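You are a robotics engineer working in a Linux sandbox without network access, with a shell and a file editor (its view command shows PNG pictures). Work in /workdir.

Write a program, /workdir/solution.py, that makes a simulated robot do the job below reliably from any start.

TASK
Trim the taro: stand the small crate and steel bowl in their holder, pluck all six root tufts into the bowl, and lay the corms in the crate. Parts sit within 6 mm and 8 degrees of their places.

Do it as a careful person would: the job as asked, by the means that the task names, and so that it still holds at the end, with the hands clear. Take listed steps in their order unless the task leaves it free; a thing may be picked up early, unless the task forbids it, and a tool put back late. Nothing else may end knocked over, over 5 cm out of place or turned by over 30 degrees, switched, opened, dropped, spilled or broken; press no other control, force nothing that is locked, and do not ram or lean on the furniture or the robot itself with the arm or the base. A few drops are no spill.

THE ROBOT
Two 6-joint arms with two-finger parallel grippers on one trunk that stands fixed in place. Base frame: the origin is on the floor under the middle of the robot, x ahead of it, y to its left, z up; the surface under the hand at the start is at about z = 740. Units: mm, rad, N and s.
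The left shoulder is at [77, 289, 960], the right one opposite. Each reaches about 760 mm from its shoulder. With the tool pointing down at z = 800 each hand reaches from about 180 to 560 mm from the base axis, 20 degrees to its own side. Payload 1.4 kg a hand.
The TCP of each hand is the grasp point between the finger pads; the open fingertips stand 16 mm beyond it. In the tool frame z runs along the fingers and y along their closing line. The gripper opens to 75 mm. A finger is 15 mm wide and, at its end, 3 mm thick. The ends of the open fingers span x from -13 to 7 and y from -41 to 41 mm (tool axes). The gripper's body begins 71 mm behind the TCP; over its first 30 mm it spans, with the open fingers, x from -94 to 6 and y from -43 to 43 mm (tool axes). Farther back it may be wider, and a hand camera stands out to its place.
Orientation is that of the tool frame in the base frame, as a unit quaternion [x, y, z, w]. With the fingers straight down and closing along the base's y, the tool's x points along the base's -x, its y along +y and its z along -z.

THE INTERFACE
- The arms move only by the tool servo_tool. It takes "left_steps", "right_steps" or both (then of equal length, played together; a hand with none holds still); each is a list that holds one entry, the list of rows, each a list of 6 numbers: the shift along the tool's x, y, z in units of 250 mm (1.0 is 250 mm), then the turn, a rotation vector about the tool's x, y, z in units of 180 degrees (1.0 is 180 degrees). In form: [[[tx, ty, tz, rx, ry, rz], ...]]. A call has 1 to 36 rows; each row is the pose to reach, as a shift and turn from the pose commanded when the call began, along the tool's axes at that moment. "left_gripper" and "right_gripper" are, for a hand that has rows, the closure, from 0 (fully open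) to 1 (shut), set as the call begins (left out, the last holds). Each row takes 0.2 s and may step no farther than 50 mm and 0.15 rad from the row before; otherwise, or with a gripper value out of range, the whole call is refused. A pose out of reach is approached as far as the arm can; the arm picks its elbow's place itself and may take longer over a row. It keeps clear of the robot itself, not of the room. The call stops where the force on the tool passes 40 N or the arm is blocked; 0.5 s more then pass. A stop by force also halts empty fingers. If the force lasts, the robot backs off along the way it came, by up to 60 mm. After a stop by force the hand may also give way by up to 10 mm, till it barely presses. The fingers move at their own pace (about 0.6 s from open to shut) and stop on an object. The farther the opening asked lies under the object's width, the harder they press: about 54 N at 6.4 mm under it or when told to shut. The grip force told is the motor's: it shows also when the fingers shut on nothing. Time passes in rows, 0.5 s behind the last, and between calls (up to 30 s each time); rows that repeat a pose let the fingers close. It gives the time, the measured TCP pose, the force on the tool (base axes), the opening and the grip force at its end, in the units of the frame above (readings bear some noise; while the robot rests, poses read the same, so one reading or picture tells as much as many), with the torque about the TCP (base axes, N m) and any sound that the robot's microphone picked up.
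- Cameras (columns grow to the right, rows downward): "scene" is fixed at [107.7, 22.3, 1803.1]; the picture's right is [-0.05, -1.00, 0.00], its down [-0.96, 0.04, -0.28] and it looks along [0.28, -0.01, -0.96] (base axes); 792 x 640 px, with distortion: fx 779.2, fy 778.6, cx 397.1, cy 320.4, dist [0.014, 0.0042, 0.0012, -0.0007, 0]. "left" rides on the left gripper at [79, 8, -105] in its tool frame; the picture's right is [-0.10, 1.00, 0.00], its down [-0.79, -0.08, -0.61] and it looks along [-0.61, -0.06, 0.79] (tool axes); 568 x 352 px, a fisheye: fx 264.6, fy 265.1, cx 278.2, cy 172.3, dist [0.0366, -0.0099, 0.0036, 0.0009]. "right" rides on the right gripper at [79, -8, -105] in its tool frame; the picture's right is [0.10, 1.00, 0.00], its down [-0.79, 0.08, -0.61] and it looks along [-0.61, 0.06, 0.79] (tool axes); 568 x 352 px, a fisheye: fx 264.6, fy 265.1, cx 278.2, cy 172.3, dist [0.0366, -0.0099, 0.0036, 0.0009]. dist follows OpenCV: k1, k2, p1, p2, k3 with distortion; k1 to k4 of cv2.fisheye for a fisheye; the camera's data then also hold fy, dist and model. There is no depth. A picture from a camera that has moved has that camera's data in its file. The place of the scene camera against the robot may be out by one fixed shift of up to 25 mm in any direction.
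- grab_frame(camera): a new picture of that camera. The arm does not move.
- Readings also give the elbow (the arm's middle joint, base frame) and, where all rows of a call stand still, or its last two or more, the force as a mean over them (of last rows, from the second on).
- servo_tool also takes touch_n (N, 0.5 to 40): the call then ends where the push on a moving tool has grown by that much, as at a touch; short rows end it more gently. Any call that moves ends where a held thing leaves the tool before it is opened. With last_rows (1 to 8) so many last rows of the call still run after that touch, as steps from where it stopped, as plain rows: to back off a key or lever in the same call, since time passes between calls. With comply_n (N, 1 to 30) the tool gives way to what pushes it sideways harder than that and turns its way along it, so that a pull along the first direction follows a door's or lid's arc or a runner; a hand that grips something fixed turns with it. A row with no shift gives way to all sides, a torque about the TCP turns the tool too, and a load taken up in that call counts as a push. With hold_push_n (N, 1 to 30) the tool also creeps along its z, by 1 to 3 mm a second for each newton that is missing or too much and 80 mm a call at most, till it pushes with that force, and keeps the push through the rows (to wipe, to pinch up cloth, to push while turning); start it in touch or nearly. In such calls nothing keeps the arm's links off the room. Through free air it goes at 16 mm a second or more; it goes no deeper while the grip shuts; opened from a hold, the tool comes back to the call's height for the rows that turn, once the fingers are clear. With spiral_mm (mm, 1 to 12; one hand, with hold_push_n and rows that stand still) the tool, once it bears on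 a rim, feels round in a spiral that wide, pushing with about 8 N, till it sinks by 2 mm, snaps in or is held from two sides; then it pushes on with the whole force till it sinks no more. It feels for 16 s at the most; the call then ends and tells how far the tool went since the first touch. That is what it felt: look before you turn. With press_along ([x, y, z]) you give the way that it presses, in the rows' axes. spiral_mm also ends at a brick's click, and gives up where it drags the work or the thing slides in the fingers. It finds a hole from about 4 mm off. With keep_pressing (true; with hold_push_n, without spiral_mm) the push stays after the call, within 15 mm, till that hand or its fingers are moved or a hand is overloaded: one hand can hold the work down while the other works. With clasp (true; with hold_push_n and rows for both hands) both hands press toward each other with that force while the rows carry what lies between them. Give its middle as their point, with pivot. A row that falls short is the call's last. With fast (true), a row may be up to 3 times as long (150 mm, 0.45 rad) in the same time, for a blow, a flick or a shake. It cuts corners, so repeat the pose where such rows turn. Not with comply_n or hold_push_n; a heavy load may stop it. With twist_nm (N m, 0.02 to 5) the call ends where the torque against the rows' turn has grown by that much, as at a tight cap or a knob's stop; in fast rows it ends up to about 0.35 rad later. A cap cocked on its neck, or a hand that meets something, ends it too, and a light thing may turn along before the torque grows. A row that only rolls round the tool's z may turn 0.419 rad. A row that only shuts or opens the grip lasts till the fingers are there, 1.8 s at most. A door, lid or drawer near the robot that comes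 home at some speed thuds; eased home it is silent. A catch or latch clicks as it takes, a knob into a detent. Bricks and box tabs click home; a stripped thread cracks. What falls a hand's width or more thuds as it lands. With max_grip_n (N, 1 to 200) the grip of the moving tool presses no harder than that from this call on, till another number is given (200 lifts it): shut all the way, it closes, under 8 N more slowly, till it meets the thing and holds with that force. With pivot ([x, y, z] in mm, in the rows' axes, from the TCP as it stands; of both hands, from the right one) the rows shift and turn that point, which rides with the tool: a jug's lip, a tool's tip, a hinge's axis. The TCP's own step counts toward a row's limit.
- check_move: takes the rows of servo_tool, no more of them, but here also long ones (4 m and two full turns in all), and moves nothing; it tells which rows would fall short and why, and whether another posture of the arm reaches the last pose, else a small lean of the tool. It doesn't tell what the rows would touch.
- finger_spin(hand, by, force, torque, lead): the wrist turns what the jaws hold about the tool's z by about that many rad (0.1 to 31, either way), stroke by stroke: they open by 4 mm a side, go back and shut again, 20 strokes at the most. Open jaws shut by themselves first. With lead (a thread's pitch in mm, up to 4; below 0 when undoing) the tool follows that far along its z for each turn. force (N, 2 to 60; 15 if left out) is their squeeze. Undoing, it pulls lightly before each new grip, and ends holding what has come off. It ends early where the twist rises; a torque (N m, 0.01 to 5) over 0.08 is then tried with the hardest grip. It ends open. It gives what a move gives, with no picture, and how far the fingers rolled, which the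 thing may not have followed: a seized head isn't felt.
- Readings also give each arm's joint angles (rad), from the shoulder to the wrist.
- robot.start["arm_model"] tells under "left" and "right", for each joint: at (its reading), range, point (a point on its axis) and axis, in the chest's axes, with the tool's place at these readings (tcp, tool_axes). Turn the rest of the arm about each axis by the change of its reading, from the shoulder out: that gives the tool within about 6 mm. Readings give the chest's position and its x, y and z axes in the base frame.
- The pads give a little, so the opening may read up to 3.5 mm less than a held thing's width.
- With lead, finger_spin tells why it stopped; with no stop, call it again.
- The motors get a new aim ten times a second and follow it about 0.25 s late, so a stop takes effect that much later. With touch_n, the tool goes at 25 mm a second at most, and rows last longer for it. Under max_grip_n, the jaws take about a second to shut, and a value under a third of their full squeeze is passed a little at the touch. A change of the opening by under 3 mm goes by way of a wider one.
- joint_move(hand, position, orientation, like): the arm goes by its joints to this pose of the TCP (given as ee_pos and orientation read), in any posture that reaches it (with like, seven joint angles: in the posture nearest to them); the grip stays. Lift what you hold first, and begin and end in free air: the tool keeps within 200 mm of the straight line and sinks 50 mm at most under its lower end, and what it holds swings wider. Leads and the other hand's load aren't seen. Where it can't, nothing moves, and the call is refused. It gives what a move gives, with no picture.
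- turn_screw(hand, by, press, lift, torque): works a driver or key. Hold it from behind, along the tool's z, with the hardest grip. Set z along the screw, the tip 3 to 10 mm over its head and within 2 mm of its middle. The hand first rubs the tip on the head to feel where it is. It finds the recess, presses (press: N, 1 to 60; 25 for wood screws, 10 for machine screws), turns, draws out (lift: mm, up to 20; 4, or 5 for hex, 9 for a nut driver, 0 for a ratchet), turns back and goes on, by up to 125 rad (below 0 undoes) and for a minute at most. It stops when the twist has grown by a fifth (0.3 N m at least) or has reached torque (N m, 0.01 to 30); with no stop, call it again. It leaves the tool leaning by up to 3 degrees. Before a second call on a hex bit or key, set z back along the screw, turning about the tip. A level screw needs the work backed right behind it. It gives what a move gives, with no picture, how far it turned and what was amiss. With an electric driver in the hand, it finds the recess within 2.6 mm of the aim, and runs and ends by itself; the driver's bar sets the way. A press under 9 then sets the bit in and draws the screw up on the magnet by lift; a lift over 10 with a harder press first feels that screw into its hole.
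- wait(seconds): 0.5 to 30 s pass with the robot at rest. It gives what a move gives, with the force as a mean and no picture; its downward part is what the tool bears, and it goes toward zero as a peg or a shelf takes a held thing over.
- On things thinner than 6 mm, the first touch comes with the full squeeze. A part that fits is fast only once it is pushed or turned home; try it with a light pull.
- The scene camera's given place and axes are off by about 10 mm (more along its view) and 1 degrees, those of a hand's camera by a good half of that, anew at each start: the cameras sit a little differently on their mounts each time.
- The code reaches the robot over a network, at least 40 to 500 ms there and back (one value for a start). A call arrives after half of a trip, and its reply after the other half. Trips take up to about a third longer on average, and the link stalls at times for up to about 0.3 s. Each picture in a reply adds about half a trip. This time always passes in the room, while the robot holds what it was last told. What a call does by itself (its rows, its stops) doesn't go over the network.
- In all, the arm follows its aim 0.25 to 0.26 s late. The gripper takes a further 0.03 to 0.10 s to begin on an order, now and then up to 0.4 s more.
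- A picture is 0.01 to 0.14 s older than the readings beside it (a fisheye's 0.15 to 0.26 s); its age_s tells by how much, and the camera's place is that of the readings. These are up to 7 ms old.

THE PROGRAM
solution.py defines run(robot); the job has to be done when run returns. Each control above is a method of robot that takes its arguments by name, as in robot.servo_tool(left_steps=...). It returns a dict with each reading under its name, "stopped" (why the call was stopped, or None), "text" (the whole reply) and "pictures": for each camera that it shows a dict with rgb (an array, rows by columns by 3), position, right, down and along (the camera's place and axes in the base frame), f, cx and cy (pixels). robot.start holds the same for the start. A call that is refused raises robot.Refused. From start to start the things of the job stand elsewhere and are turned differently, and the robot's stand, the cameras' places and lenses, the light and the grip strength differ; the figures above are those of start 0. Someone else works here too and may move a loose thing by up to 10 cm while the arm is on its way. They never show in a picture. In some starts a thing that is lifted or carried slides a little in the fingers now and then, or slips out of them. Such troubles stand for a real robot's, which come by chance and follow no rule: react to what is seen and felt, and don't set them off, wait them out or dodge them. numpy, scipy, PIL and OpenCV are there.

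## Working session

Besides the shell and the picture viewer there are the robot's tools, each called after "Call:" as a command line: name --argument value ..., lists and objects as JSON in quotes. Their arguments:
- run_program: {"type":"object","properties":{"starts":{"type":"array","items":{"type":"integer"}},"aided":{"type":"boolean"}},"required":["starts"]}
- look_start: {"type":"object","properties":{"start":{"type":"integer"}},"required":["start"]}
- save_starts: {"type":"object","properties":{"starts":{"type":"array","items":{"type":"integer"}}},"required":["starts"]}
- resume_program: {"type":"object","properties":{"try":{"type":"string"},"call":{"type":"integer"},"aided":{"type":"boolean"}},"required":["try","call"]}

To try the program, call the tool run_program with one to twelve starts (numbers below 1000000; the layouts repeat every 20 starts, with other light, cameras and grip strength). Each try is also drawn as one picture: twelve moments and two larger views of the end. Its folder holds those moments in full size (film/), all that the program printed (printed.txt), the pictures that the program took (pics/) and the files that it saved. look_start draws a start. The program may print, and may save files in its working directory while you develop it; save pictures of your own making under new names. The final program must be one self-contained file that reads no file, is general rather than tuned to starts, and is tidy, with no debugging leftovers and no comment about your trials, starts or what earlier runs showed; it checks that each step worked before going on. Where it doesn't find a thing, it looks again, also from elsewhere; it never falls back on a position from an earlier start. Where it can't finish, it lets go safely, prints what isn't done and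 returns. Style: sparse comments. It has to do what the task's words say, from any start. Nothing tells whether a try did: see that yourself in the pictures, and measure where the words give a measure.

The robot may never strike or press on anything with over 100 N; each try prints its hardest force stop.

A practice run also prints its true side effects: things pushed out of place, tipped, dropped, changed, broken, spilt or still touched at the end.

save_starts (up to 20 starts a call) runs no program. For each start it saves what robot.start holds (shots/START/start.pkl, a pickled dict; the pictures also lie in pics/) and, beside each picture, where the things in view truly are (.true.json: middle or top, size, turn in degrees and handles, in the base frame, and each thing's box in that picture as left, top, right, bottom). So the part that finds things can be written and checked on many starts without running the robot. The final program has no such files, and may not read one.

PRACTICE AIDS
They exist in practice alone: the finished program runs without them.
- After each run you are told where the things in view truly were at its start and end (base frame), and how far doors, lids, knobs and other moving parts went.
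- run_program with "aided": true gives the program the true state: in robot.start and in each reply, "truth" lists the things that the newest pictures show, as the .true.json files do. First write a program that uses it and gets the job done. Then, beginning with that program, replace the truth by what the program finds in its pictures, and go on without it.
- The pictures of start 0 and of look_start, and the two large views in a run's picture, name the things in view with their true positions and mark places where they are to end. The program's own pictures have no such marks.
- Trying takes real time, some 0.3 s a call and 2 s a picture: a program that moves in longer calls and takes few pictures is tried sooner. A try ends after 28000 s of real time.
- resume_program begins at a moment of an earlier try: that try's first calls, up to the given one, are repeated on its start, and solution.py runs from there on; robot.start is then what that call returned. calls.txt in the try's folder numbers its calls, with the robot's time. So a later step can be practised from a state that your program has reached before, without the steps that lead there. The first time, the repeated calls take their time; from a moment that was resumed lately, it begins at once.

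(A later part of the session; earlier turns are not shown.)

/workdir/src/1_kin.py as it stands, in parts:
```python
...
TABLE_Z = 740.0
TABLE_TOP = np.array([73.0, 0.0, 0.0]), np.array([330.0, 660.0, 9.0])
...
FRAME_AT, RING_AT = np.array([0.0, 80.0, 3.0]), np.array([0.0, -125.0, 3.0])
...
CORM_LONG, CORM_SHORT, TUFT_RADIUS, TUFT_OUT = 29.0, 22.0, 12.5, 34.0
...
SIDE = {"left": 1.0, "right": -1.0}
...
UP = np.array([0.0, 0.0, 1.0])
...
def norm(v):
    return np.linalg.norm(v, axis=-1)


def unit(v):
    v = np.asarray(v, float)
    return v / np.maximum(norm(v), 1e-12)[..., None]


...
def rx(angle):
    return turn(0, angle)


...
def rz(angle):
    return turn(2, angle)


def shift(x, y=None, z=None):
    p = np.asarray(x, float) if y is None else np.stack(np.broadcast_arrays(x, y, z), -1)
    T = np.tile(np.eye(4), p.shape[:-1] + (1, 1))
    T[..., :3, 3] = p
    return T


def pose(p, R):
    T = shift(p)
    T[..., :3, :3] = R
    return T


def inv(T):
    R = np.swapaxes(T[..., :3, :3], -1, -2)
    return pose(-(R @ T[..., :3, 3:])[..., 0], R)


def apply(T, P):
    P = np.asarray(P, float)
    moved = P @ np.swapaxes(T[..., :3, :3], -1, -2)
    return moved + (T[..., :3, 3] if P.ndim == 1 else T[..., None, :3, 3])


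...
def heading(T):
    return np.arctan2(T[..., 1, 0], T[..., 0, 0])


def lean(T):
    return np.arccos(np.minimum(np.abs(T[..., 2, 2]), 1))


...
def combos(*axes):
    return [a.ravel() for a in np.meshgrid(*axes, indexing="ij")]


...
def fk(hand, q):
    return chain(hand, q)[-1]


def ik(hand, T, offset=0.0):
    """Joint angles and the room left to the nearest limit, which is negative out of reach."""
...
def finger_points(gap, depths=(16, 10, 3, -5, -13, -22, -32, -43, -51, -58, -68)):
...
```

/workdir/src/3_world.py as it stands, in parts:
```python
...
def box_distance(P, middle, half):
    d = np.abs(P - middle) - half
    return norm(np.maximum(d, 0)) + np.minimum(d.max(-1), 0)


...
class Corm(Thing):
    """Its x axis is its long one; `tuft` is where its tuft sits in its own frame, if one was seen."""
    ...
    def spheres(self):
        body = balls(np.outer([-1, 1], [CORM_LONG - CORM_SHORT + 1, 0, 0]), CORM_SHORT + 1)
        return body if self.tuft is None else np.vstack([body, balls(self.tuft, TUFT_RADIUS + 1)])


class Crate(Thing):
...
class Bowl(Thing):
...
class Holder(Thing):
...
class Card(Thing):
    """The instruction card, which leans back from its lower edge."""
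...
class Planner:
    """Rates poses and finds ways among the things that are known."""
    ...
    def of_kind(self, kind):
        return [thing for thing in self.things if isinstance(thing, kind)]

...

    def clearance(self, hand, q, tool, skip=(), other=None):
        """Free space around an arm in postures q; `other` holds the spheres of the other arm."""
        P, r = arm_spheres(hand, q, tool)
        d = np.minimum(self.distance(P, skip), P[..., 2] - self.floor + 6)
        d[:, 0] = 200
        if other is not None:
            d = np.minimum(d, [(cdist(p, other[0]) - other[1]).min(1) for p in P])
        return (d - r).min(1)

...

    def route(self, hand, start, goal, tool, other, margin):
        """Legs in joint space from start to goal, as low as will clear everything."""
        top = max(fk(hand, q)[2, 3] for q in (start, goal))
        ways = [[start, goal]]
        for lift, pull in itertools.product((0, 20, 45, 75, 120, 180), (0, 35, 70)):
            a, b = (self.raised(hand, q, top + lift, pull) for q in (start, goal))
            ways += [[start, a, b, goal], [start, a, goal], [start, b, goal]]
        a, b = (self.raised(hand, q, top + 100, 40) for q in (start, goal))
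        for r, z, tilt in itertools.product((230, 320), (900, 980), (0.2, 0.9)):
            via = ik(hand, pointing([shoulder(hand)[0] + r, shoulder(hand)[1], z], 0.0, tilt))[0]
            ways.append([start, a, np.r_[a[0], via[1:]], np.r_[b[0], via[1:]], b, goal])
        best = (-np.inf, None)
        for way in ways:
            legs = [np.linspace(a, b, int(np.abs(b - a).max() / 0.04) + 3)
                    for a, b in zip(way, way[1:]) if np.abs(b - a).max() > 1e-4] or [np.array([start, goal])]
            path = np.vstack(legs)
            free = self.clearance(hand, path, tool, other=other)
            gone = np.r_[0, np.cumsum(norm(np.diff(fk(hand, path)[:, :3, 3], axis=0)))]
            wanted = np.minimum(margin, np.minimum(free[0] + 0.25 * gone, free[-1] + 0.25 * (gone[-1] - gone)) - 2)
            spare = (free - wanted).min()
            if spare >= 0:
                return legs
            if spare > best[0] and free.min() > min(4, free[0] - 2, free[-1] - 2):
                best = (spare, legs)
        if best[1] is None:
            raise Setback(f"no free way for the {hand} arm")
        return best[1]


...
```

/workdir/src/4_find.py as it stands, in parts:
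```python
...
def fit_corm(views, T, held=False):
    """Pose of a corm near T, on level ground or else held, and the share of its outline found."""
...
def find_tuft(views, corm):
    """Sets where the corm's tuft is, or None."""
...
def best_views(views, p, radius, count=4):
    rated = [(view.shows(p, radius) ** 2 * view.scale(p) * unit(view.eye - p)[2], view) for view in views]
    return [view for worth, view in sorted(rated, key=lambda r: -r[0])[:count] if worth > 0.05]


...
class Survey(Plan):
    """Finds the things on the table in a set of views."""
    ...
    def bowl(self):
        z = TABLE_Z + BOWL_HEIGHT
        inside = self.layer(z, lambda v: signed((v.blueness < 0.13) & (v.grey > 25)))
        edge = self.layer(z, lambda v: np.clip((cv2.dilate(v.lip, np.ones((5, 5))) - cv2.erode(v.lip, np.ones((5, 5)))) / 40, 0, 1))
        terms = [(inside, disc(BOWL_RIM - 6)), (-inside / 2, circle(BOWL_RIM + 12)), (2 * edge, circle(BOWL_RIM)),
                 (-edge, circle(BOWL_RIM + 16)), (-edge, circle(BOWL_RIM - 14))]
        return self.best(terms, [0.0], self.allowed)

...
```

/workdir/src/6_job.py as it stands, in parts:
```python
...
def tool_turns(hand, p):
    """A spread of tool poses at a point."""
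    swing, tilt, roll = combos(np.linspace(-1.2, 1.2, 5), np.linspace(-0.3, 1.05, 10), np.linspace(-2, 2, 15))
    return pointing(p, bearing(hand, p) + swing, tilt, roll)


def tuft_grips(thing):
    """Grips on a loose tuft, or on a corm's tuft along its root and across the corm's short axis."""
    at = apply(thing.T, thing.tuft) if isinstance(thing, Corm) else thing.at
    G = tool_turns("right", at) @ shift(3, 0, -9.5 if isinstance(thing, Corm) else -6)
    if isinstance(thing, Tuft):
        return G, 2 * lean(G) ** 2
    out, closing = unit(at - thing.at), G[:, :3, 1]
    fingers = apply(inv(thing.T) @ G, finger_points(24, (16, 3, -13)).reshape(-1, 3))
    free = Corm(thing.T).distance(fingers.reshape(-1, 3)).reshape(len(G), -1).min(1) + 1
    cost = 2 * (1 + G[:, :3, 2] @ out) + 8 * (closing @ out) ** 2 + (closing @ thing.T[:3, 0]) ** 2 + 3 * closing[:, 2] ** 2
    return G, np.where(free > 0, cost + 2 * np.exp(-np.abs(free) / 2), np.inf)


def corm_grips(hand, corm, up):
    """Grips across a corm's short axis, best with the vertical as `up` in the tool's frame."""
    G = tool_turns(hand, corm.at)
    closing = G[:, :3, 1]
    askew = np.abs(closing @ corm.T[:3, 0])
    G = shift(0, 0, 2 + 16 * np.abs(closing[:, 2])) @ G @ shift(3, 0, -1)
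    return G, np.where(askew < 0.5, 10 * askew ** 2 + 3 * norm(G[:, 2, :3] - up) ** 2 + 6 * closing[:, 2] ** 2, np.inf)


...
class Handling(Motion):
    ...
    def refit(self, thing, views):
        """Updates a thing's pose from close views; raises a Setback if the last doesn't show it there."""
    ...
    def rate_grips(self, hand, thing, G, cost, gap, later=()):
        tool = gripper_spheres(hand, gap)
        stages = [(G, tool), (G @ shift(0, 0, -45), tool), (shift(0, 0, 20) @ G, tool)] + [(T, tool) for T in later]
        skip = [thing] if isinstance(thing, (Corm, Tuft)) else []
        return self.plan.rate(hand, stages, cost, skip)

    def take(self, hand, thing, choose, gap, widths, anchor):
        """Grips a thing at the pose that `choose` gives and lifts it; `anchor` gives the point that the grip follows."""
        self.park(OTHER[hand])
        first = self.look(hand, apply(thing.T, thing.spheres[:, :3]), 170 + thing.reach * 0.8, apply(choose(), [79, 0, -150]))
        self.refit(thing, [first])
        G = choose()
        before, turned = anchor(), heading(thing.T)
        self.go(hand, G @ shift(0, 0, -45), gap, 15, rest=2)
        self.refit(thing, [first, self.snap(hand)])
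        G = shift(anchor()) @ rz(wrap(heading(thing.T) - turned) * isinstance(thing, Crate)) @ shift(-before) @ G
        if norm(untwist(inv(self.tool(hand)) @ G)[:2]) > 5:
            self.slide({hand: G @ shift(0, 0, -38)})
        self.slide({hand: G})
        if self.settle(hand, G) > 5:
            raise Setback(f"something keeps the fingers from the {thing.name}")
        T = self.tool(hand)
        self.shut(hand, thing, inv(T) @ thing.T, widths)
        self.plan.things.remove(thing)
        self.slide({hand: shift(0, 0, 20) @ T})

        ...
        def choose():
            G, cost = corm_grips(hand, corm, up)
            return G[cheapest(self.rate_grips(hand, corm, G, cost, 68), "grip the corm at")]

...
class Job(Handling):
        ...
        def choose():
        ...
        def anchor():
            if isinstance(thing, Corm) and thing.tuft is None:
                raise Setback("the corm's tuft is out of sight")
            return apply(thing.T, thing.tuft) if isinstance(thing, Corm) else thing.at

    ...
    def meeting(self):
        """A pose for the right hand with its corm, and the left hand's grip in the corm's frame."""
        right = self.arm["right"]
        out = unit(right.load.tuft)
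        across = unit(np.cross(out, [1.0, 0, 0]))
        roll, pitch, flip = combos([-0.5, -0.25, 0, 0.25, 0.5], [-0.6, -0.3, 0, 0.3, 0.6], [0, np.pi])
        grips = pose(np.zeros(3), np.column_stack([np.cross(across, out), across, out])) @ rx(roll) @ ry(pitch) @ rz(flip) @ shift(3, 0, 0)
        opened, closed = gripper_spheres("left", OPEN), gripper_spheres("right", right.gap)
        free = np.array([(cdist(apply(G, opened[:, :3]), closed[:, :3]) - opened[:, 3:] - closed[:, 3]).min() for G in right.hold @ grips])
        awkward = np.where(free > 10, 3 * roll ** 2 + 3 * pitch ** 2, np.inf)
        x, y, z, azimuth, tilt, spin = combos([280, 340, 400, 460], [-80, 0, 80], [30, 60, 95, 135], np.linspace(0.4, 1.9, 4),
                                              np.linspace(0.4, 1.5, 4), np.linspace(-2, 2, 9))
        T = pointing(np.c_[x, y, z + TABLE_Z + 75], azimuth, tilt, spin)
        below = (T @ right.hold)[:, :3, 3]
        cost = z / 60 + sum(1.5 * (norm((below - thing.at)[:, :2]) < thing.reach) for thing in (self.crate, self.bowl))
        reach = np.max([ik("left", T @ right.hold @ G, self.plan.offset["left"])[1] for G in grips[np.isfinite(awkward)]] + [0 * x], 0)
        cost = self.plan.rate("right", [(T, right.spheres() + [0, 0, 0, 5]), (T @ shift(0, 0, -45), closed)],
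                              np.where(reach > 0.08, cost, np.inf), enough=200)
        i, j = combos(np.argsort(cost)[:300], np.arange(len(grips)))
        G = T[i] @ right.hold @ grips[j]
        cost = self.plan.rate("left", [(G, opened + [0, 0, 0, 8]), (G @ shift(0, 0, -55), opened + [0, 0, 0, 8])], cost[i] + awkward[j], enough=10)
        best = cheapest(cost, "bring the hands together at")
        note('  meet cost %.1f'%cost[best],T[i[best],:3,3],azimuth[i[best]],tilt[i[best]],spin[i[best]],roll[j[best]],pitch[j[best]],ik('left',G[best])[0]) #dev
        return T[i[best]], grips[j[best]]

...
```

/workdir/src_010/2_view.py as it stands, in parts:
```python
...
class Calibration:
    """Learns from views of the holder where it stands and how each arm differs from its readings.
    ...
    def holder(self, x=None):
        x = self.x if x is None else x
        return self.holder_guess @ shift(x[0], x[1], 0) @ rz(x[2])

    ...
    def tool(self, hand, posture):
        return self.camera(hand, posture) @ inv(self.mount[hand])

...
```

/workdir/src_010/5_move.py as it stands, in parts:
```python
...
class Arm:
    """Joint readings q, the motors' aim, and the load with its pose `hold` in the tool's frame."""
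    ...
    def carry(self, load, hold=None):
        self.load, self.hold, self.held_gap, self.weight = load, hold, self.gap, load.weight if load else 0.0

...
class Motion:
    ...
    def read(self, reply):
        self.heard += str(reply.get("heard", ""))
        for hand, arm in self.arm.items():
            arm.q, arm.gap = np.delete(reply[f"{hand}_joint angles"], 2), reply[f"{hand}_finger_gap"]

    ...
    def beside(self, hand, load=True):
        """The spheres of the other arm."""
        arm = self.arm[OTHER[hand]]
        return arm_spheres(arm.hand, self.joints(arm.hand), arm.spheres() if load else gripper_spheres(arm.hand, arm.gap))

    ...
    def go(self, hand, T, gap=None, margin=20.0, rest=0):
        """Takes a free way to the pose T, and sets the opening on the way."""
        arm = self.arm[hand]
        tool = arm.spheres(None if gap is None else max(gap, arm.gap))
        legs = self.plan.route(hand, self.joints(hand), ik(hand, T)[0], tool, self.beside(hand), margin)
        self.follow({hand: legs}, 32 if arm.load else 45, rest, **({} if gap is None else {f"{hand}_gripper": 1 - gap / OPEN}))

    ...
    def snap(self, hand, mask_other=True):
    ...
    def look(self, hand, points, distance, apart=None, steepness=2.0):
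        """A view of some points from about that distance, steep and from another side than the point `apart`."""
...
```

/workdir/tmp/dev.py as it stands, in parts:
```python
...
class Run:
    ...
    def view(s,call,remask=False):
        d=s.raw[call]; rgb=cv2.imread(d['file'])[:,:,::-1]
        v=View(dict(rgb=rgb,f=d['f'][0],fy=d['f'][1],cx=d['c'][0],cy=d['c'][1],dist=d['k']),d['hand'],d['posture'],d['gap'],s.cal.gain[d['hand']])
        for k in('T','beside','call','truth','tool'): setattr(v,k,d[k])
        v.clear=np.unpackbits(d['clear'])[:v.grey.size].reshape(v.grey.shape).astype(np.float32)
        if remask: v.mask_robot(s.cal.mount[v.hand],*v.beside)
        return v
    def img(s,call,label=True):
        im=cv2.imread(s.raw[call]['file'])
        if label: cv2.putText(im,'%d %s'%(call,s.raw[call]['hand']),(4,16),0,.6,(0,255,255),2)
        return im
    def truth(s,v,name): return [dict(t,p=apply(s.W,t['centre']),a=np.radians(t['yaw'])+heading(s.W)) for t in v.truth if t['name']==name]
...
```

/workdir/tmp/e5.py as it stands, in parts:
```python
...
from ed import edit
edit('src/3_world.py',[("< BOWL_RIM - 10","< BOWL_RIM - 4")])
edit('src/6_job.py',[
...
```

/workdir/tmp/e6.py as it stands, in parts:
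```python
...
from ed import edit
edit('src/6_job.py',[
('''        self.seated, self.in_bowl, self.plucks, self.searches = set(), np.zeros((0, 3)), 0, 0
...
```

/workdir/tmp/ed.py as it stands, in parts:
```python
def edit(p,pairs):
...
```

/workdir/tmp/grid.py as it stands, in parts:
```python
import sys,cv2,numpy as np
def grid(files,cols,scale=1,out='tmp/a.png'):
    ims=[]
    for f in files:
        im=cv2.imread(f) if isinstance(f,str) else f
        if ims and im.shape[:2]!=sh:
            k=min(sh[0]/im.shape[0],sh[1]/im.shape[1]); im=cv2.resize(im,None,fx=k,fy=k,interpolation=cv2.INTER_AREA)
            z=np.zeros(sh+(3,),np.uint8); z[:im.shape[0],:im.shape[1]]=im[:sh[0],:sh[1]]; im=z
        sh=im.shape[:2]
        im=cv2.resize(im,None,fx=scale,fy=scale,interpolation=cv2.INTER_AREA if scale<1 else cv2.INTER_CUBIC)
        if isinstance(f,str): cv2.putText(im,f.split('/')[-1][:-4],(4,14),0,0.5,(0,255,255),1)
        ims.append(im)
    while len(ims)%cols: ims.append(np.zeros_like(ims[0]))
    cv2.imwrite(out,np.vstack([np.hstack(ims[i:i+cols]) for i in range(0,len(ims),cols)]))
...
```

View /workdir/tmp/a.png

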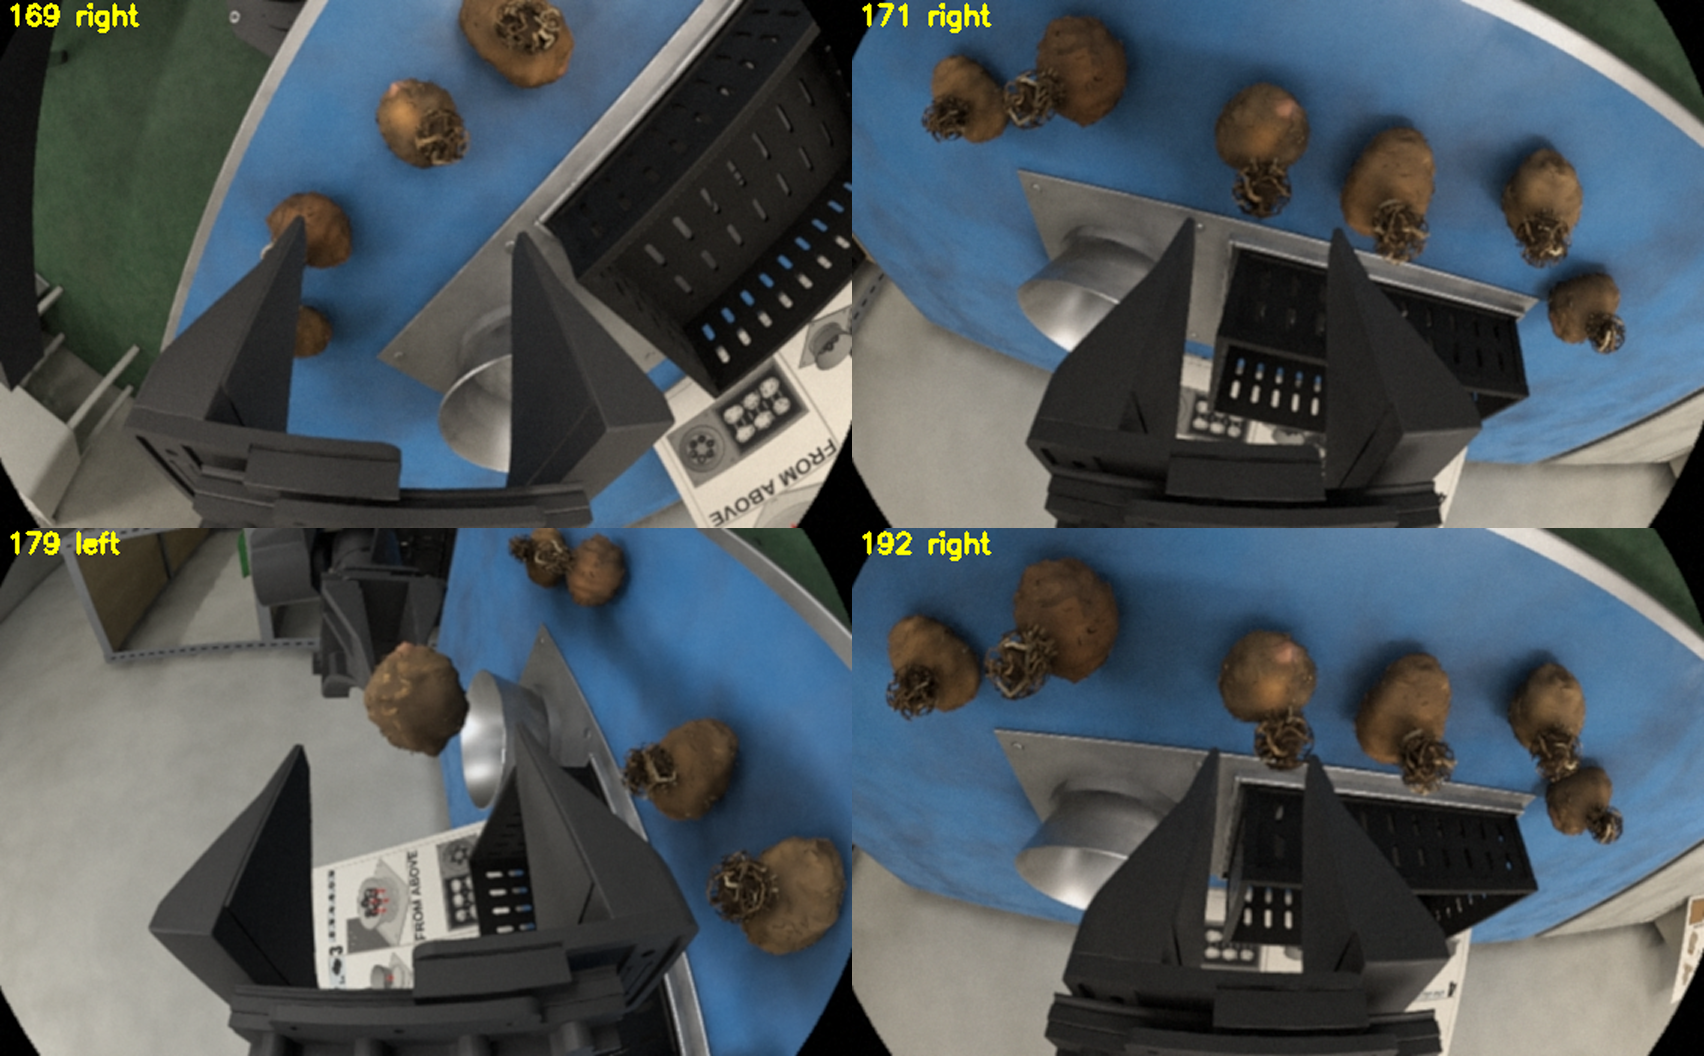

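```bash
cd /workdir; for s in 30 36 37; do echo == $s; grep -E "SETBACK|FAULT drop|STOP" runs/012_start$s/dev.txt | cut -c1-110; done; awk -F'[][ ]' '$2>=330 && $2<=410' runs/012_start30/dev.txt | cut -c1-150 | grep -v vessel
```

```text
== 30
[80 192s] FAULT drop bowl right [ 623.07 -351.01  785.42]
[83 198s] SETBACK the bowl slipped from the right hand
[141 340s] FAULT drop tufted right [471.52  74.26 877.23]
[144 348s] SETBACK the corm slipped from the right hand
[236 588s] SETBACK the corm is not where it was
[263 654s] STOP time: 654.3
[263 654s] SETBACK stopped in row 4 (right hand): the force on the tool passed its limit at 41 N (the readings
[292 726s] SETBACK something keeps the fingers from the corm
[317 786s] STOP time: 785.9
[317 786s] SETBACK stopped in row 5 (right hand): the force on the tool passed its limit at 42 N (the readings
[346 853s] SETBACK something keeps the fingers from the corm
[375 926s] SETBACK something keeps the fingers from the corm
[404 988s] SETBACK no free pose to bring the hands together at
[447 1086s] FAULT drop tuft right [485.9  -44.54 873.58]
[450 1092s] SETBACK the tuft slipped from the right hand
[487 1182s] SETBACK the tuft came off before the corm was held
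[539 1311s] SETBACK something keeps the fingers from the corm
[634 1551s] SETBACK no free pose to grip the tuft at
[713 1742s] FAULT drop corm left [490.66 114.24 887.3 ]
[716 1747s] SETBACK the corm slipped from the left hand
    note('SETBACK',setback) #dev
== 36
[51 135s] FAULT drop crate left [584.91 280.34 850.33]
[54 140s] SETBACK the crate slipped from the left hand
[72 177s] SETBACK the crate is not where it was
[183 415s] SETBACK the tuft does not come off
[333 779s] FAULT drop tufted right [483.1  -61.77 876.48]
[336 784s] SETBACK the corm slipped from the right hand
[359 839s] SETBACK the corm is not where it was
[391 922s] STOP time: 922.4
[391 922s] SETBACK stopped in row 4 (right hand): the force on the tool passed its limit at 40 N (the readings
[422 992s] SETBACK the tuft came off before the corm was held
[423 997s] FAULT drop tuft right [ 476.95 -115.2   839.66]
[426 1002s] SETBACK the tuft slipped from the right hand
[512 1232s] SETBACK no free pose to grip the tuft at
[531 1276s] SETBACK no free pose to grip the tuft at
[550 1321s] SETBACK no free pose to grip the tuft at
[569 1366s] SETBACK no free pose to grip the tuft at
[590 1417s] SETBACK no free pose to grip the tuft at
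[609 1460s] SETBACK no free pose to grip the tuft at
    note('SETBACK',setback) #dev
== 37
[44 114s] SETBACK the crate is not where it was
[98 224s] FAULT drop bowl right [ 568.6  -436.59  841.29]
[101 230s] SETBACK the bowl slipped from the right hand
[168 385s] FAULT drop tuft right [456.13 -17.63 890.14]
[171 392s] SETBACK the tuft slipped from the right hand
[259 612s] FAULT drop tufted right [ 406.85 -201.07  852.04]
[262 620s] SETBACK the corm slipped from the right hand
[305 712s] STOP time: 712.4
[305 712s] SETBACK stopped in row 4 (right hand): the arm was blocked (hand on something outside); the command
[338 786s] SETBACK the corm does not hang where it should
[347 807s] SETBACK the corm is not where it was
[394 927s] FAULT drop corm left [448.72 265.67 846.89]
[397 931s] SETBACK the corm slipped from the left hand
[465 1100s] STOP time: 1099.5
[465 1100s] SETBACK stopped in row 6 (right hand): the force on the tool passed its limit at 40 N (the reading
[336 835s] survey [('crate', [611.0, 14.0, 743.0], False, 0), ('bowl', [613.0, -191.0, 743.0], False, 0), ('corm', [429.0, 37.0, 760.0], False, True),
[336 835s] STEP 0 4 6
[338 840s]   refit corm 1 share 0.82 [-2.06 -1.29 -0.03]
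[338 840s]   tuft score 0.82
[338 840s]     truth err corm [ 4.8 -0.7 -3.2] yaw 11 tilt 109 tuft [ 6.3 -0.5 15. ] yaw 11 tilt 109
[340 843s]   refit corm 1 share 0.76 [-0.28  1.87  0.14]
[340 843s]   refit corm 2 share 0.71 [-1.37 -0.14  0.41]
[340 843s]   tuft score 0.86
[340 843s]     truth err corm [ 3.4 -0.8 -2.8] yaw 13 tilt 109 tuft [ -2.1   1.7 -11.9] yaw 13 tilt 109
[346 853s]     settle 10.2 -> 7.1 in 4
[346 853s] SETBACK something keeps the fingers from the corm
[365 902s] survey [('crate', [611.0, 14.0, 743.0], False, 0), ('bowl', [613.0, -191.0, 743.0], False, 0), ('corm', [429.0, -221.0, 759.0], True, False
[365 902s] STEP 0 4 6
[368 913s]   refit corm 1 share 0.78 [-1.63 -1.35  0.11]
[368 913s]   tuft score 0.39
[368 913s]     truth err corm [ 1.4 -0.7 -1.5] yaw 1 tilt 108 tuft [-22.2  -8.7  35. ] yaw 0 tilt 108
[370 917s]   refit corm 1 share 0.85 [1.59 0.59 0.13]
[370 917s]   refit corm 2 share 0.85 [ 0.87  0.23 -0.15]
[370 917s]   tuft score 0.70
[370 917s]     truth err corm [ 2.3 -0.5 -1.7] yaw -0 tilt 108 tuft [ 1.6  0.3 -2.9] yaw -1 tilt 108
[375 926s]     settle 14.1 -> 10.5 in 4
[375 926s] SETBACK something keeps the fingers from the corm
[394 967s] survey [('crate', [611.0, 14.0, 743.0], False, 0), ('bowl', [613.0, -191.0, 743.0], False, 0), ('corm', [433.0, -393.0, 760.0], True, False
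[394 967s] STEP 0 4 6
[396 972s]   refit corm 1 share 0.72 [-0.07 -2.12  0.01]
[396 972s]   tuft score 0.58
[396 972s]     truth err corm [ 7.1 -1.7 -3.1] yaw 9 tilt 109 tuft [-3.   9.3 28.7] yaw 9 tilt 109
[398 978s]   refit corm 1 share 0.74 [-2.37  2.89  0.03]
[398 978s]   refit corm 2 share 0.71 [-2.12  0.69  0.67]
[398 978s]   tuft score 0.79
[398 978s]     truth err corm [ 5.  -1.  -2.4] yaw 8 tilt 109 tuft [0.8 1.1 3.9] yaw 8 tilt 109
[402 985s]     settle 1.8 -> 1.2 in 2
[403 986s]   shut right corm 25.2
[404 988s] SETBACK no free pose to bring the hands together at
[404 988s]   lay right cost 10.7 [-178.  -54.   21.] lean 17
[405 993s]     settle 1.6 -> 1.6 in 0
[409 998s]   refit corm 1 share 0.57 [4.02 1.73 0.04]
[409 998s]   tuft score 0.83
[409 998s]     truth err corm [-3.  -1.8 -2. ] yaw 4 tilt 78 tuft [-0.3 -0.2  3.5] yaw 4 tilt 78
```

```bash
cd /workdir; cat tmp/drop.py | head -40; cat tmp/ed.py; cp -r src src_012
```

```text
exec(open('/workdir/tmp/dev.py').read())
note=lambda *a:print(*a)
class J(Job):
    def __init__(j,hx,hy):
        j.plan=plan=Planner(); plan.floor=TABLE_Z; H=shift(hx,hy,TABLE_Z)
        j.cal=Calibration(); j.cal.holder_guess=H; j.arm={h:Arm(h) for h in SIDE}; j.in_bowl=np.zeros((0,3))
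        j.crate=Crate(H@shift(FRAME_AT)); j.bowl=Bowl(H@shift(RING_AT)); plan.things+=[Holder(H),Card(H@shift(100,0,0),600),j.crate,j.bowl]
    def joints(j,h): return np.array([0.,.8,1.5,.3,1.5,0])
    def go(j,*a,**k): pass
    def slide(j,g): j.G=g['right']
    def release(j,h): j.in_bowl=np.vstack([j.in_bowl,apply(inv(j.bowl.T),(j.G@j.arm[h].hold)[:3,3])])
for hx,hy in ((620,-20),(620,30),(420,-170),(420,30),(520,-70)):
    j=J(hx,hy); t=time.time(); print(hx,hy)
    for n in range(6):
        j.arm['right'].gap=24; j.arm['right'].carry(Tuft(np.eye(4)),shift(-3,0,9.5)); j.drop_tuft()
    print(time.time()-t)
def edit(p,pairs):
    p='/workdir/'+p; s=open(p).read()
    for a,b in pairs:
        if isinstance(a,tuple):
            i=s.index(a[0]); j=s.index(a[1],i) if a[1] else len(s); s=s[:i]+b+s[j:]
        else:
            assert s.count(a)==1,(a,s.count(a)); s=s.replace(a,b)
    open(p,'w').write(s)
```

```bash
cd /workdir; cat > tmp/e1.py <<'E'
exec(open('/workdir/tmp/ed.py').read())
edit('src/3_world.py',[
('''    def clearance(self, hand, q, tool, skip=(), other=None):''',
'''    def inland(self, P):
        """How far points lie inside the table's edges."""
        middle, half = TABLE_TOP
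        return -box_distance(apply(inv(self.of_kind(Holder)[0].T), P)[..., :2], middle[:2], half[:2])

    def clearance(self, hand, q, tool, skip=(), other=None):'''),
('''    def route(self, hand, start, goal, tool, other, margin):
        """Legs in joint space from start to goal, as low as will clear everything."""''',
'''    def route(self, hand, start, goal, tool, other, margin, hold=None):
        """Legs in joint space from start to goal, as low as will clear everything, that keep a load over the table."""'''),
('''            spare = (free - wanted).min()
''','''            spare = (free - wanted).min()
            if hold is not None:
                inland = self.inland((fk(hand, path) @ hold)[:, :3, 3])
                spare = min(spare, 0.1 * (inland.min() + 8 - min(80, inland[0], inland[-1])))
'''),
])
edit('src/5_move.py',[('tool, self.beside(hand), margin)','tool, self.beside(hand), margin, arm.hold)')])
edit('src/6_job.py',[
(('''    at = apply(thing.T, thing.tuft) if isinstance(thing, Corm) else thing.at
    G = tool_turns''','''    free = Corm(thing.T)'''),
'''    if isinstance(thing, Tuft):
        G = tool_turns("right", thing.at)
        back, i = combos([6, 9, 12], np.arange(len(G)))
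        return G[i] @ shift(3, 0, -back), 2 * lean(G[i]) ** 2 + (back - 6) / 2
    at = apply(thing.T, thing.tuft)
    G = tool_turns("right", at) @ shift(3, 0, -9.5)
    out, closing = unit(at - thing.at), G[:, :3, 1]
    body = pose(at - max(norm(thing.tuft), TUFT_OUT - 2) * out, thing.T[:3, :3])
    fingers = apply(inv(body) @ G, finger_points(24, (16, 3, -13)).reshape(-1, 3))
'''),
(('''        first = self.look(hand, apply(thing.T, thing.spheres[:, :3]), 170''','''        G = shift(anchor()) @ rz(wrap'''),
'''        views = [self.look(hand, apply(thing.T, thing.spheres[:, :3]), 170 + thing.reach * 0.8, apply(choose(), [79, 0, -150]))]
        self.refit(thing, views)
        for _ in range(3):
            G = choose()
            before, turned = anchor(), heading(thing.T)
            self.go(hand, G @ shift(0, 0, -45), gap, 15, rest=2)
            views.append(self.snap(hand))
            self.refit(thing, views)
            if norm(anchor() - before) < 14:
                break
            note('  choose anew',anchor()-before) #dev
'''),
('combos([280, 340, 400, 460], [-80, 0, 80]','combos([280, 340, 400, 460, 510], [-80, 0, 80]'),
('''        cost = z / 60 + sum(1.5 * (norm((below - thing.at)[:, :2]) < thing.reach) for thing in (self.crate, self.bowl))
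''','''        cost = z / 60 + 8 * np.exp(-self.plan.inland(below) / 45)
        cost += sum(1.5 * (norm((below - thing.at)[:, :2]) < thing.reach) for thing in (self.crate, self.bowl))
'''),
])
E
python tmp/e1.py; cat > tmp/meet.py <<'E'
exec(open('/workdir/tmp/dev.py').read())
note=lambda *a:None
class J(Job):
    def __init__(j,hx,hy):
        j.plan=plan=Planner(); plan.floor=TABLE_Z; H=shift(hx,hy,TABLE_Z)
        j.cal=Calibration(); j.cal.holder_guess=H; j.arm={h:Arm(h) for h in SIDE}; j.in_bowl=np.zeros((0,3))
        j.crate=Crate(H@shift(FRAME_AT)); j.bowl=Bowl(H@shift(RING_AT)); plan.things+=[Holder(H),Card(H@shift(100,0,0),600),j.crate,j.bowl]
rng=np.random.default_rng(1)
if __name__=='__main__':
  for hx,hy in ((620,-70),(420,30),(520,-170)):
   for tilt in (0.3,0.8,1.5,1.9):
    for rep in range(2):
        j=J(hx,hy)
        for k in range(5): c=Corm(shift(hx-170,hy-190+k*76+ (k>1)*76,760)); c.tuft=UP*34; j.plan.things.append(c)
        c=Corm(shift(hx-170,hy-38,760)@rz(rng.uniform(0,6.28))); c.tuft=apply(rx(tilt),UP*34); j.plan.things.append(c)
        G,cost=tuft_grips(c); cost=j.rate_grips('right',c,G,cost,48)
        if not np.isfinite(cost).any(): print(hx,hy,tilt,'no grip'); continue
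        G=G[cost.argmin()]; j.plan.things.remove(c); r=j.arm['right']; r.gap=24; r.carry(c,inv(G)@c.T); t=time.time()
        s='%d %d tilt %.1f grip %.1f lean %.0f out %s'%(hx,hy,tilt,cost.min(),np.degrees(lean(G)),unit(r.hold[:3,:3]@c.tuft))
        try: T,g=j.meeting(); print(s,'meet',T[:3,3],'inland %.0f'%j.plan.inland((T@r.hold)[:3,3]),'%.1fs'%(time.time()-t))
        except Setback as e: print(s,e)
E
python tmp/meet.py
```

```text
620 -70 tilt 0.3 grip 0.6 lean 17 out [-0.21  0.07 -0.97] meet [460.   0. 910.] inland 99 0.6s
620 -70 tilt 0.3 grip 0.5 lean 17 out [-0.06 -0.02 -1.  ] meet [460.  80. 875.] inland 105 0.5s
620 -70 tilt 0.8 grip 2.6 lean 9 out [ 0.72 -0.14 -0.68] meet [510.  80. 875.] inland 127 0.5s
620 -70 tilt 0.8 grip 1.5 lean 26 out [ 0.36  0.04 -0.93] meet [510.  80. 875.] inland 139 0.5s
620 -70 tilt 1.5 grip 5.5 lean 9 out [-1.   -0.04  0.06] meet [510.  80. 875.] inland 127 0.4s
620 -70 tilt 1.5 grip 8.0 lean 17 out [-0.98 -0.05  0.17] meet [510.  80. 875.] inland 125 0.4s
620 -70 tilt 1.9 grip 5.4 lean 43 out [ 0.91 -0.03 -0.41] meet [510.  80. 875.] inland 123 0.4s
620 -70 1.9 no grip
420 30 tilt 0.3 grip 0.5 lean 9 out [ 0.06  0.15 -0.99] meet [510. -80. 950.] inland 310 0.5s
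420 30 tilt 0.3 grip 0.5 lean 17 out [ 0.12 -0.03 -0.99] meet [510. -80. 910.] inland 307 0.5s
420 30 tilt 0.8 grip 1.8 lean 9 out [ 0.62 -0.04 -0.79] meet [340. -80. 910.] inland 173 0.5s
420 30 tilt 0.8 grip 2.5 lean 17 out [-0.5   0.12 -0.86] meet [510. -80. 910.] inland 300 0.6s
420 30 tilt 1.5 grip 6.1 lean 9 out [-0.98  0.17  0.04] meet [340. -80. 910.] inland 160 0.5s
420 30 tilt 1.5 grip 4.6 lean 9 out [ 0.99 -0.02 -0.17] meet [280. -80. 845.] inland 139 0.3s
420 30 1.9 no grip
420 30 1.9 no grip
520 -170 tilt 0.3 grip 0.4 lean 17 out [-0.06 -0.   -1.  ] meet [510.  80. 875.] inland 254 0.6s
520 -170 tilt 0.3 grip 0.4 lean 17 out [ 0.01 -0.   -1.  ] meet [510.  80. 875.] inland 253 0.5s
520 -170 tilt 0.8 grip 2.4 lean 17 out [ 0.64 -0.16 -0.75] meet [510.  80. 845.] inland 237 0.5s
520 -170 tilt 0.8 grip 2.9 lean 9 out [-0.66 -0.01 -0.75] meet [510.  80. 875.] inland 236 0.6s
520 -170 tilt 1.5 grip 3.6 lean 9 out [ 0.98  0.02 -0.21] meet [510.  80. 845.] inland 236 0.3s
520 -170 tilt 1.5 grip 5.1 lean 9 out [-0.99 -0.13  0.04] meet [510.  80. 845.] inland 238 0.4s
520 -170 1.9 no grip
520 -170 1.9 no grip
```

```bash
cd /workdir; cat > tmp/e2.py <<'E'
exec(open('/workdir/tmp/ed.py').read())
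edit('src/6_job.py',[('combos([280, 340, 400, 460, 510], [-80, 0, 80]','combos([280, 340, 400, 460], [-80, 0, 80]'),('8 * np.exp(-self.plan.inland(below) / 45)','10 * np.exp(-self.plan.inland(below) / 30)')])
E
python tmp/e2.py; cat > tmp/t1.py <<'E'
__name__='x'; exec(open('/workdir/tmp/meet.py').read())
hx,hy=520,-170
for yaw in np.arange(0,6.28,0.5):
    j=J(hx,hy); c=Corm(shift(hx-170,hy-38,760)@rz(yaw)); c.tuft=apply(rx(1.85),UP*34); j.plan.things.append(c)
    G,cost=tuft_grips(c); ok=np.isfinite(cost); reach=ik('right',G)[1]>0.02; c2=j.rate_grips('right',c,G,cost,48)
    print('%.1f'%yaw,ok.sum(),(ok&reach).sum(),np.isfinite(c2).sum(),'%.1f'%c2.min())
R=Run('012_start30'); vs=[R.view(396),R.view(398)]
tr=min(R.truth(vs[1],'taro corm'),key=lambda t:abs(t['tilt']-109)); print(tr)
T,sh=fit_corm(vs,shift(tr['p'][0],tr['p'][1],760)); c=Corm(T); find_tuft(vs,c); print(T[:3,3],c.tuft,norm(c.tuft))
n,kw,rep=R.log[401]; a=Arm('right'); a.q=a.aim=np.delete(rep['right_joint angles'],2); G=R.cal.tool('right',a.posture); H=inv(G)@T; print('corm in tool',H[:3,3],'tuft',apply(H,c.tuft),'lean',np.degrees(lean(G)))
j=J(*R.cal.holder()[:2,3]); r=j.arm['right']; r.gap=25; r.carry(c,H)
try: print(j.meeting()[0][:3,3])
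except Setback as e: print(e)
E
python tmp/t1.py
```

```text
0.0 36 28 11 4.6
0.5 20 9 0 inf
1.0 21 17 6 6.0
1.5 12 12 0 inf
2.0 7 7 0 inf
2.5 20 20 0 inf
3.0 17 10 5 5.5
3.5 28 19 8 4.9
4.0 44 35 11 5.4
4.5 49 34 0 inf
5.0 56 37 0 inf
5.5 53 35 7 5.2
6.0 44 35 11 4.4
{'name': 'taro corm', 'centre': [434.0, -147.0, 763.0], 'size': [65.0, 47.0, 42.0], 'yaw': -19.0, 'tilt': 109, 'foot_top_z': [727.0, 798.0], 'p': array([ 426.42, -144.49,  763.  ]), 'a': np.float64(-0.32529162272245826)}
[ 428.74 -146.1   760.19] [  7.   -30.53  -2.73] 31.438206563873855
corm in tool [-33.3   -4.77  13.52] tuft [-2.74 -0.14  7.77] lean 16.99812391301781
no free pose to bring the hands together at
```

```bash
cd /workdir; cat > tmp/e2.py <<'E'
exec(open('/workdir/tmp/ed.py').read())
edit('src/6_job.py',[
('''    G = tool_turns("right", at) @ shift(3, 0, -9.5)
    out, closing = unit(at - thing.at), G[:, :3, 1]
''','''    G, out = tool_turns("right", at), unit(at - thing.at)
    forward, closing = G[:, :3, 0] @ out, G[:, :3, 1]
    G = G @ shift(3 + 4 * forward ** 3, 0, -9.5)
'''),
('''    return G, np.where(free > 0, cost + 2 * np.exp(-np.abs(free) / 2), np.inf)''',
'''    return G, np.where(free > 0, cost + 2 * np.exp(-np.abs(free) / 2) + 3 * np.maximum(forward, 0) ** 4, np.inf)'''),
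('np.where(free > 10, 3 * roll ** 2 + 3 * pitch ** 2, np.inf)','np.where(free > 2, 3 * roll ** 2 + 3 * pitch ** 2 + np.maximum(12 - free, 0), np.inf)'),
])
E
python tmp/e2.py; python tmp/t1.py | cut -c1-100; python tmp/meet.py
```

```text
0.0 78 67 35 4.5
0.5 72 57 26 5.0
1.0 68 59 23 4.7
1.5 58 58 6 6.9
2.0 50 50 5 7.7
2.5 56 56 8 6.0
3.0 75 60 37 4.4
3.5 84 68 39 4.5
4.0 93 69 26 4.7
4.5 103 60 4 9.4
5.0 111 64 4 8.5
5.5 105 63 12 8.0
6.0 93 67 29 4.9
{'name': 'taro corm', 'centre': [434.0, -147.0, 763.0], 'size': [65.0, 47.0, 42.0], 'yaw': -19.0, 't
[ 428.74 -146.1   760.19] [  7.   -30.53  -2.73] 31.438206563873855
corm in tool [-33.3   -4.77  13.52] tuft [-2.74 -0.14  7.77] lean 16.99812391301781
[460. -80. 845.]
620 -70 tilt 0.3 grip 0.6 lean 17 out [-0.21  0.07 -0.97] meet [460.   0. 910.] inland 99 0.6s
620 -70 tilt 0.3 grip 0.5 lean 17 out [-0.06 -0.02 -1.  ] meet [460.  80. 875.] inland 105 0.5s
620 -70 tilt 0.8 grip 3.0 lean 17 out [-0.83 -0.01 -0.56] meet [460.   0. 875.] inland 97 0.5s
620 -70 tilt 0.8 grip 1.5 lean 34 out [ 0.24  0.03 -0.97] meet [460.   0. 875.] inland 95 0.5s
620 -70 tilt 1.5 grip 4.1 lean 17 out [-0.97 -0.06  0.23] meet [460. -80. 875.] inland 82 0.5s
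620 -70 tilt 1.5 grip 6.4 lean 34 out [-0.91 -0.1   0.4 ] meet [460. -80. 875.] inland 84 0.4s
620 -70 tilt 1.9 grip 8.5 lean 52 out [ 0.84 -0.03 -0.54] meet [460. -80. 875.] inland 87 0.5s
620 -70 1.9 no grip
420 30 tilt 0.3 grip 0.5 lean 9 out [ 0.06  0.15 -0.99] meet [460.  80. 910.] inland 303 0.6s
420 30 tilt 0.3 grip 0.5 lean 17 out [ 0.12 -0.03 -0.99] meet [340. -80. 910.] inland 166 0.6s
420 30 tilt 0.8 grip 2.1 lean 9 out [ 0.6   0.05 -0.79] meet [340. -80. 875.] inland 176 0.6s
420 30 tilt 0.8 grip 2.5 lean 17 out [-0.5   0.12 -0.86] meet [340. -80. 910.] inland 168 0.6s
420 30 tilt 1.5 grip 4.6 lean 9 out [-0.98  0.17  0.04] meet [340. -80. 875.] inland 158 0.5s
420 30 tilt 1.5 grip 6.3 lean 0 out [ 1.   -0.   -0.07] meet [280. -80. 845.] inland 143 0.5s
420 30 tilt 1.9 grip 9.4 lean 9 out [-0.92  0.16  0.37] meet [340. -80. 875.] inland 155 0.5s
420 30 1.9 no grip
520 -170 tilt 0.3 grip 0.4 lean 17 out [-0.06 -0.   -1.  ] meet [400.   0. 875.] inland 145 0.6s
520 -170 tilt 0.3 grip 0.4 lean 17 out [ 0.01 -0.   -1.  ] meet [460.  80. 875.] inland 202 0.5s
520 -170 tilt 0.8 grip 2.7 lean 17 out [-0.53 -0.13 -0.84] meet [460.  80. 875.] inland 191 0.5s
520 -170 tilt 0.8 grip 2.5 lean 9 out [-0.66 -0.01 -0.75] meet [460.  80. 875.] inland 185 0.5s
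520 -170 tilt 1.5 grip 5.7 lean 9 out [ 0.98  0.02 -0.21] meet [340.  80. 845.] inland 102 0.4s
520 -170 tilt 1.5 grip 4.0 lean 9 out [-0.99 -0.13  0.04] meet [460.  80. 845.] inland 186 0.5s
520 -170 tilt 1.9 grip 10.6 lean 17 out [-0.9   0.04  0.44] meet [460.  80. 845.] inland 169 0.5s
520 -170 tilt 1.9 grip 9.3 lean 9 out [-0.89 -0.15  0.43] meet [460.  80. 845.] inland 172 0.5s
```

```bash
cd /workdir; cat > tmp/e2.py <<'E'
exec(open('/workdir/tmp/ed.py').read())
edit('src/6_job.py',[
('''    askew = np.abs(closing @ corm.T[:3, 0])
''','''    askew = np.abs(closing @ corm.T[:3, 0])
    fits = askew < 0.5 if corm.tuft is None else (askew < 0.85) & (np.abs(closing @ corm.T[:3, :3] @ unit(corm.tuft)) < 0.7)
'''),
('np.where(askew < 0.5, 10 * askew','np.where(fits, 10 * askew'),
])
E
python tmp/e2.py; grep -E "SETBACK|FAULT drop|vessel bowl|seated|refit bowl|err bowl" runs/012_start38/dev.txt | cut -c1-120 | head -20; echo; grep -E "SETBACK|FAULT drop|vessel bowl|seated|refit bowl|err bowl" runs/012_start31/dev.txt | cut -c1-120 | head -30
```

```text
[40 93s]   vessel bowl share 0.96 [ 485.82 -425.28  739.23]
[73 179s]   seated? share 0.97 aside 1.9 raised -0.4 lean 0.4 askew 0.1
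[75 184s]   refit bowl 1 share 1.00 [-0.67  0.17  0.75]
[75 184s]     truth err bowl [-0.9 -0.   0.5] yaw -89 tilt 0
[77 190s]   refit bowl 1 share 0.69 [0.66 0.05 0.24]
[77 190s]   refit bowl 2 share 0.84 [-0.1   0.23  0.69]
[77 190s]     truth err bowl [-0.9  0.2  1.2] yaw -89 tilt 0
[82 198s] FAULT drop bowl right [ 523.14 -318.41  787.2 ]
[85 202s] SETBACK the bowl slipped from the right hand
[101 234s]   vessel bowl share 0.06 [ 488.99 -422.06  740.  ]
[107 248s]   vessel bowl share 0.04 [ 488.01 -422.1   739.96]
[113 265s]   vessel bowl share 0.04 [ 488.01 -422.1   739.96]
[119 282s]   vessel bowl share 0.06 [ 486.38 -423.59  739.93]
[119 282s] SETBACK the bowl is not in sight
[133 309s]   vessel bowl share 0.08 [ 488.   -421.24  739.98]
[139 322s]   vessel bowl share 0.06 [ 487.63 -421.08  739.97]
[145 337s]   vessel bowl share 0.06 [ 487.63 -421.08  739.97]
[151 354s]   vessel bowl share 0.06 [ 489.62 -424.06  740.  ]
[151 354s] SETBACK the bowl is not in sight
[165 381s]   vessel bowl share 0.07 [ 482.64 -425.42  740.01]

[40 87s]   vessel bowl share 0.97 [ 536.63 -448.14  739.87]
[52 124s] FAULT drop crate left [389.42 253.03 841.01]
[55 131s] SETBACK the crate slipped from the left hand
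[69 157s]   vessel bowl share 0.97 [ 534.96 -449.54  739.62]
[103 214s]   seated? share 0.94 aside 1.8 raised 0.1 lean 0.5 askew 0.6
[105 218s]   refit bowl 1 share 1.00 [3.23 0.05 1.6 ]
[105 218s]     truth err bowl [ 1.2 -0.   1.7] yaw 43 tilt 0
[107 222s]   refit bowl 1 share 0.99 [-2.27  0.84  0.  ]
[107 222s]   refit bowl 2 share 0.73 [-1.87  0.65 -0.32]
[107 222s]     truth err bowl [-0.7  0.6  1.4] yaw 43 tilt 0
[112 230s] FAULT drop bowl right [ 515.7  -352.35  789.19]
[115 235s] SETBACK the bowl slipped from the right hand
[131 264s]   vessel bowl share 0.11 [ 542.26 -446.02  739.95]
[137 277s]   vessel bowl share 0.09 [ 541.24 -444.47  740.1 ]
[137 277s]   vessel bowl share 0.25 [ 535.15 -378.07  739.97]
[143 291s]   vessel bowl share 0.09 [ 541.24 -444.47  740.1 ]
[143 291s]   vessel bowl share 0.25 [ 535.15 -378.07  739.97]
[149 309s]   vessel bowl share 0.08 [ 541.08 -444.42  740.12]
[149 309s]   vessel bowl share 0.25 [ 532.17 -375.03  739.82]
[149 309s] SETBACK the bowl is not in sight
[163 336s]   vessel bowl share 0.09 [ 541.35 -444.22  739.99]
[163 336s]   vessel bowl share 0.30 [ 526.66 -377.74  739.83]
[166 347s]   refit bowl 1 share 0.38 [ 3.38  0.1  -0.02]
[166 347s]     truth err bowl [ 1.6 -5.2 -9.7] yaw 35 tilt 13
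[168 354s]   refit bowl 1 share 0.31 [-2.56  1.35 -0.08]
[168 354s]   refit bowl 2 share 0.34 [ 0.31  0.82 -0.04]
[168 354s]     truth err bowl [ 2.  -4.4 -9.7] yaw 35 tilt 13
[178 370s]     truth err bowl [ 18.  -12.5 -15.6] yaw 26 tilt 6
[178 370s] SETBACK the bowl has shifted in the fingers
[200 416s]   vessel bowl share 0.96 [ 494.18 -472.18  739.79]
```

```bash
cd /workdir; cat > tmp/t1.py <<'E'
exec(open('/workdir/tmp/dev.py').read())
note=lambda *a:None
ims=[]
for n,c in (('012_start38',101),('012_start31',131)):
    R=Run(n); cs=[k for k in R.calls if k<=c][-7:]; vs=[R.view(k) for k in cs]
    t=[t for v in vs for t in R.truth(v,'steel bowl')][0]; print(n,cs,t,apply(inv(R.cal.holder()),t['p']))
    S=Survey(vs,R.cal.holder()); sc,T=S.bowl(); print(sc,T[:3,3])
    ims+=[R.img(v.call) for v in best_views(vs,t['p']+30*UP,90)[:2]]
grid(ims,2,1.2)
E
python tmp/t1.py
```

```text
012_start38 [89, 91, 93, 95, 97, 99, 101] {'name': 'steel bowl', 'centre': [524.0, -316.0, 787.0], 'size': [144.0, 140.0, 63.0], 'yaw': 98.0, 'tilt': 15, 'foot_top_z': [736.0, 837.0], 'p': array([ 521.37, -313.84,  787.  ]), 'a': np.float64(1.7155316512928513)} [   4. -146.   47.]
0.23555891 [ 525. -305.  740.]
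012_start31 [119, 121, 123, 125, 127, 129, 131] {'name': 'steel bowl', 'centre': [518.0, -374.0, 781.0], 'size': [144.0, 140.0, 63.0], 'yaw': 145.0, 'tilt': 13, 'foot_top_z': [730.0, 833.0], 'p': array([ 528.4 , -372.48,  781.  ]), 'a': np.float64(2.5387259979637604)} [  48. -204.   41.]
0.29440966 [ 535. -375.  740.]
```

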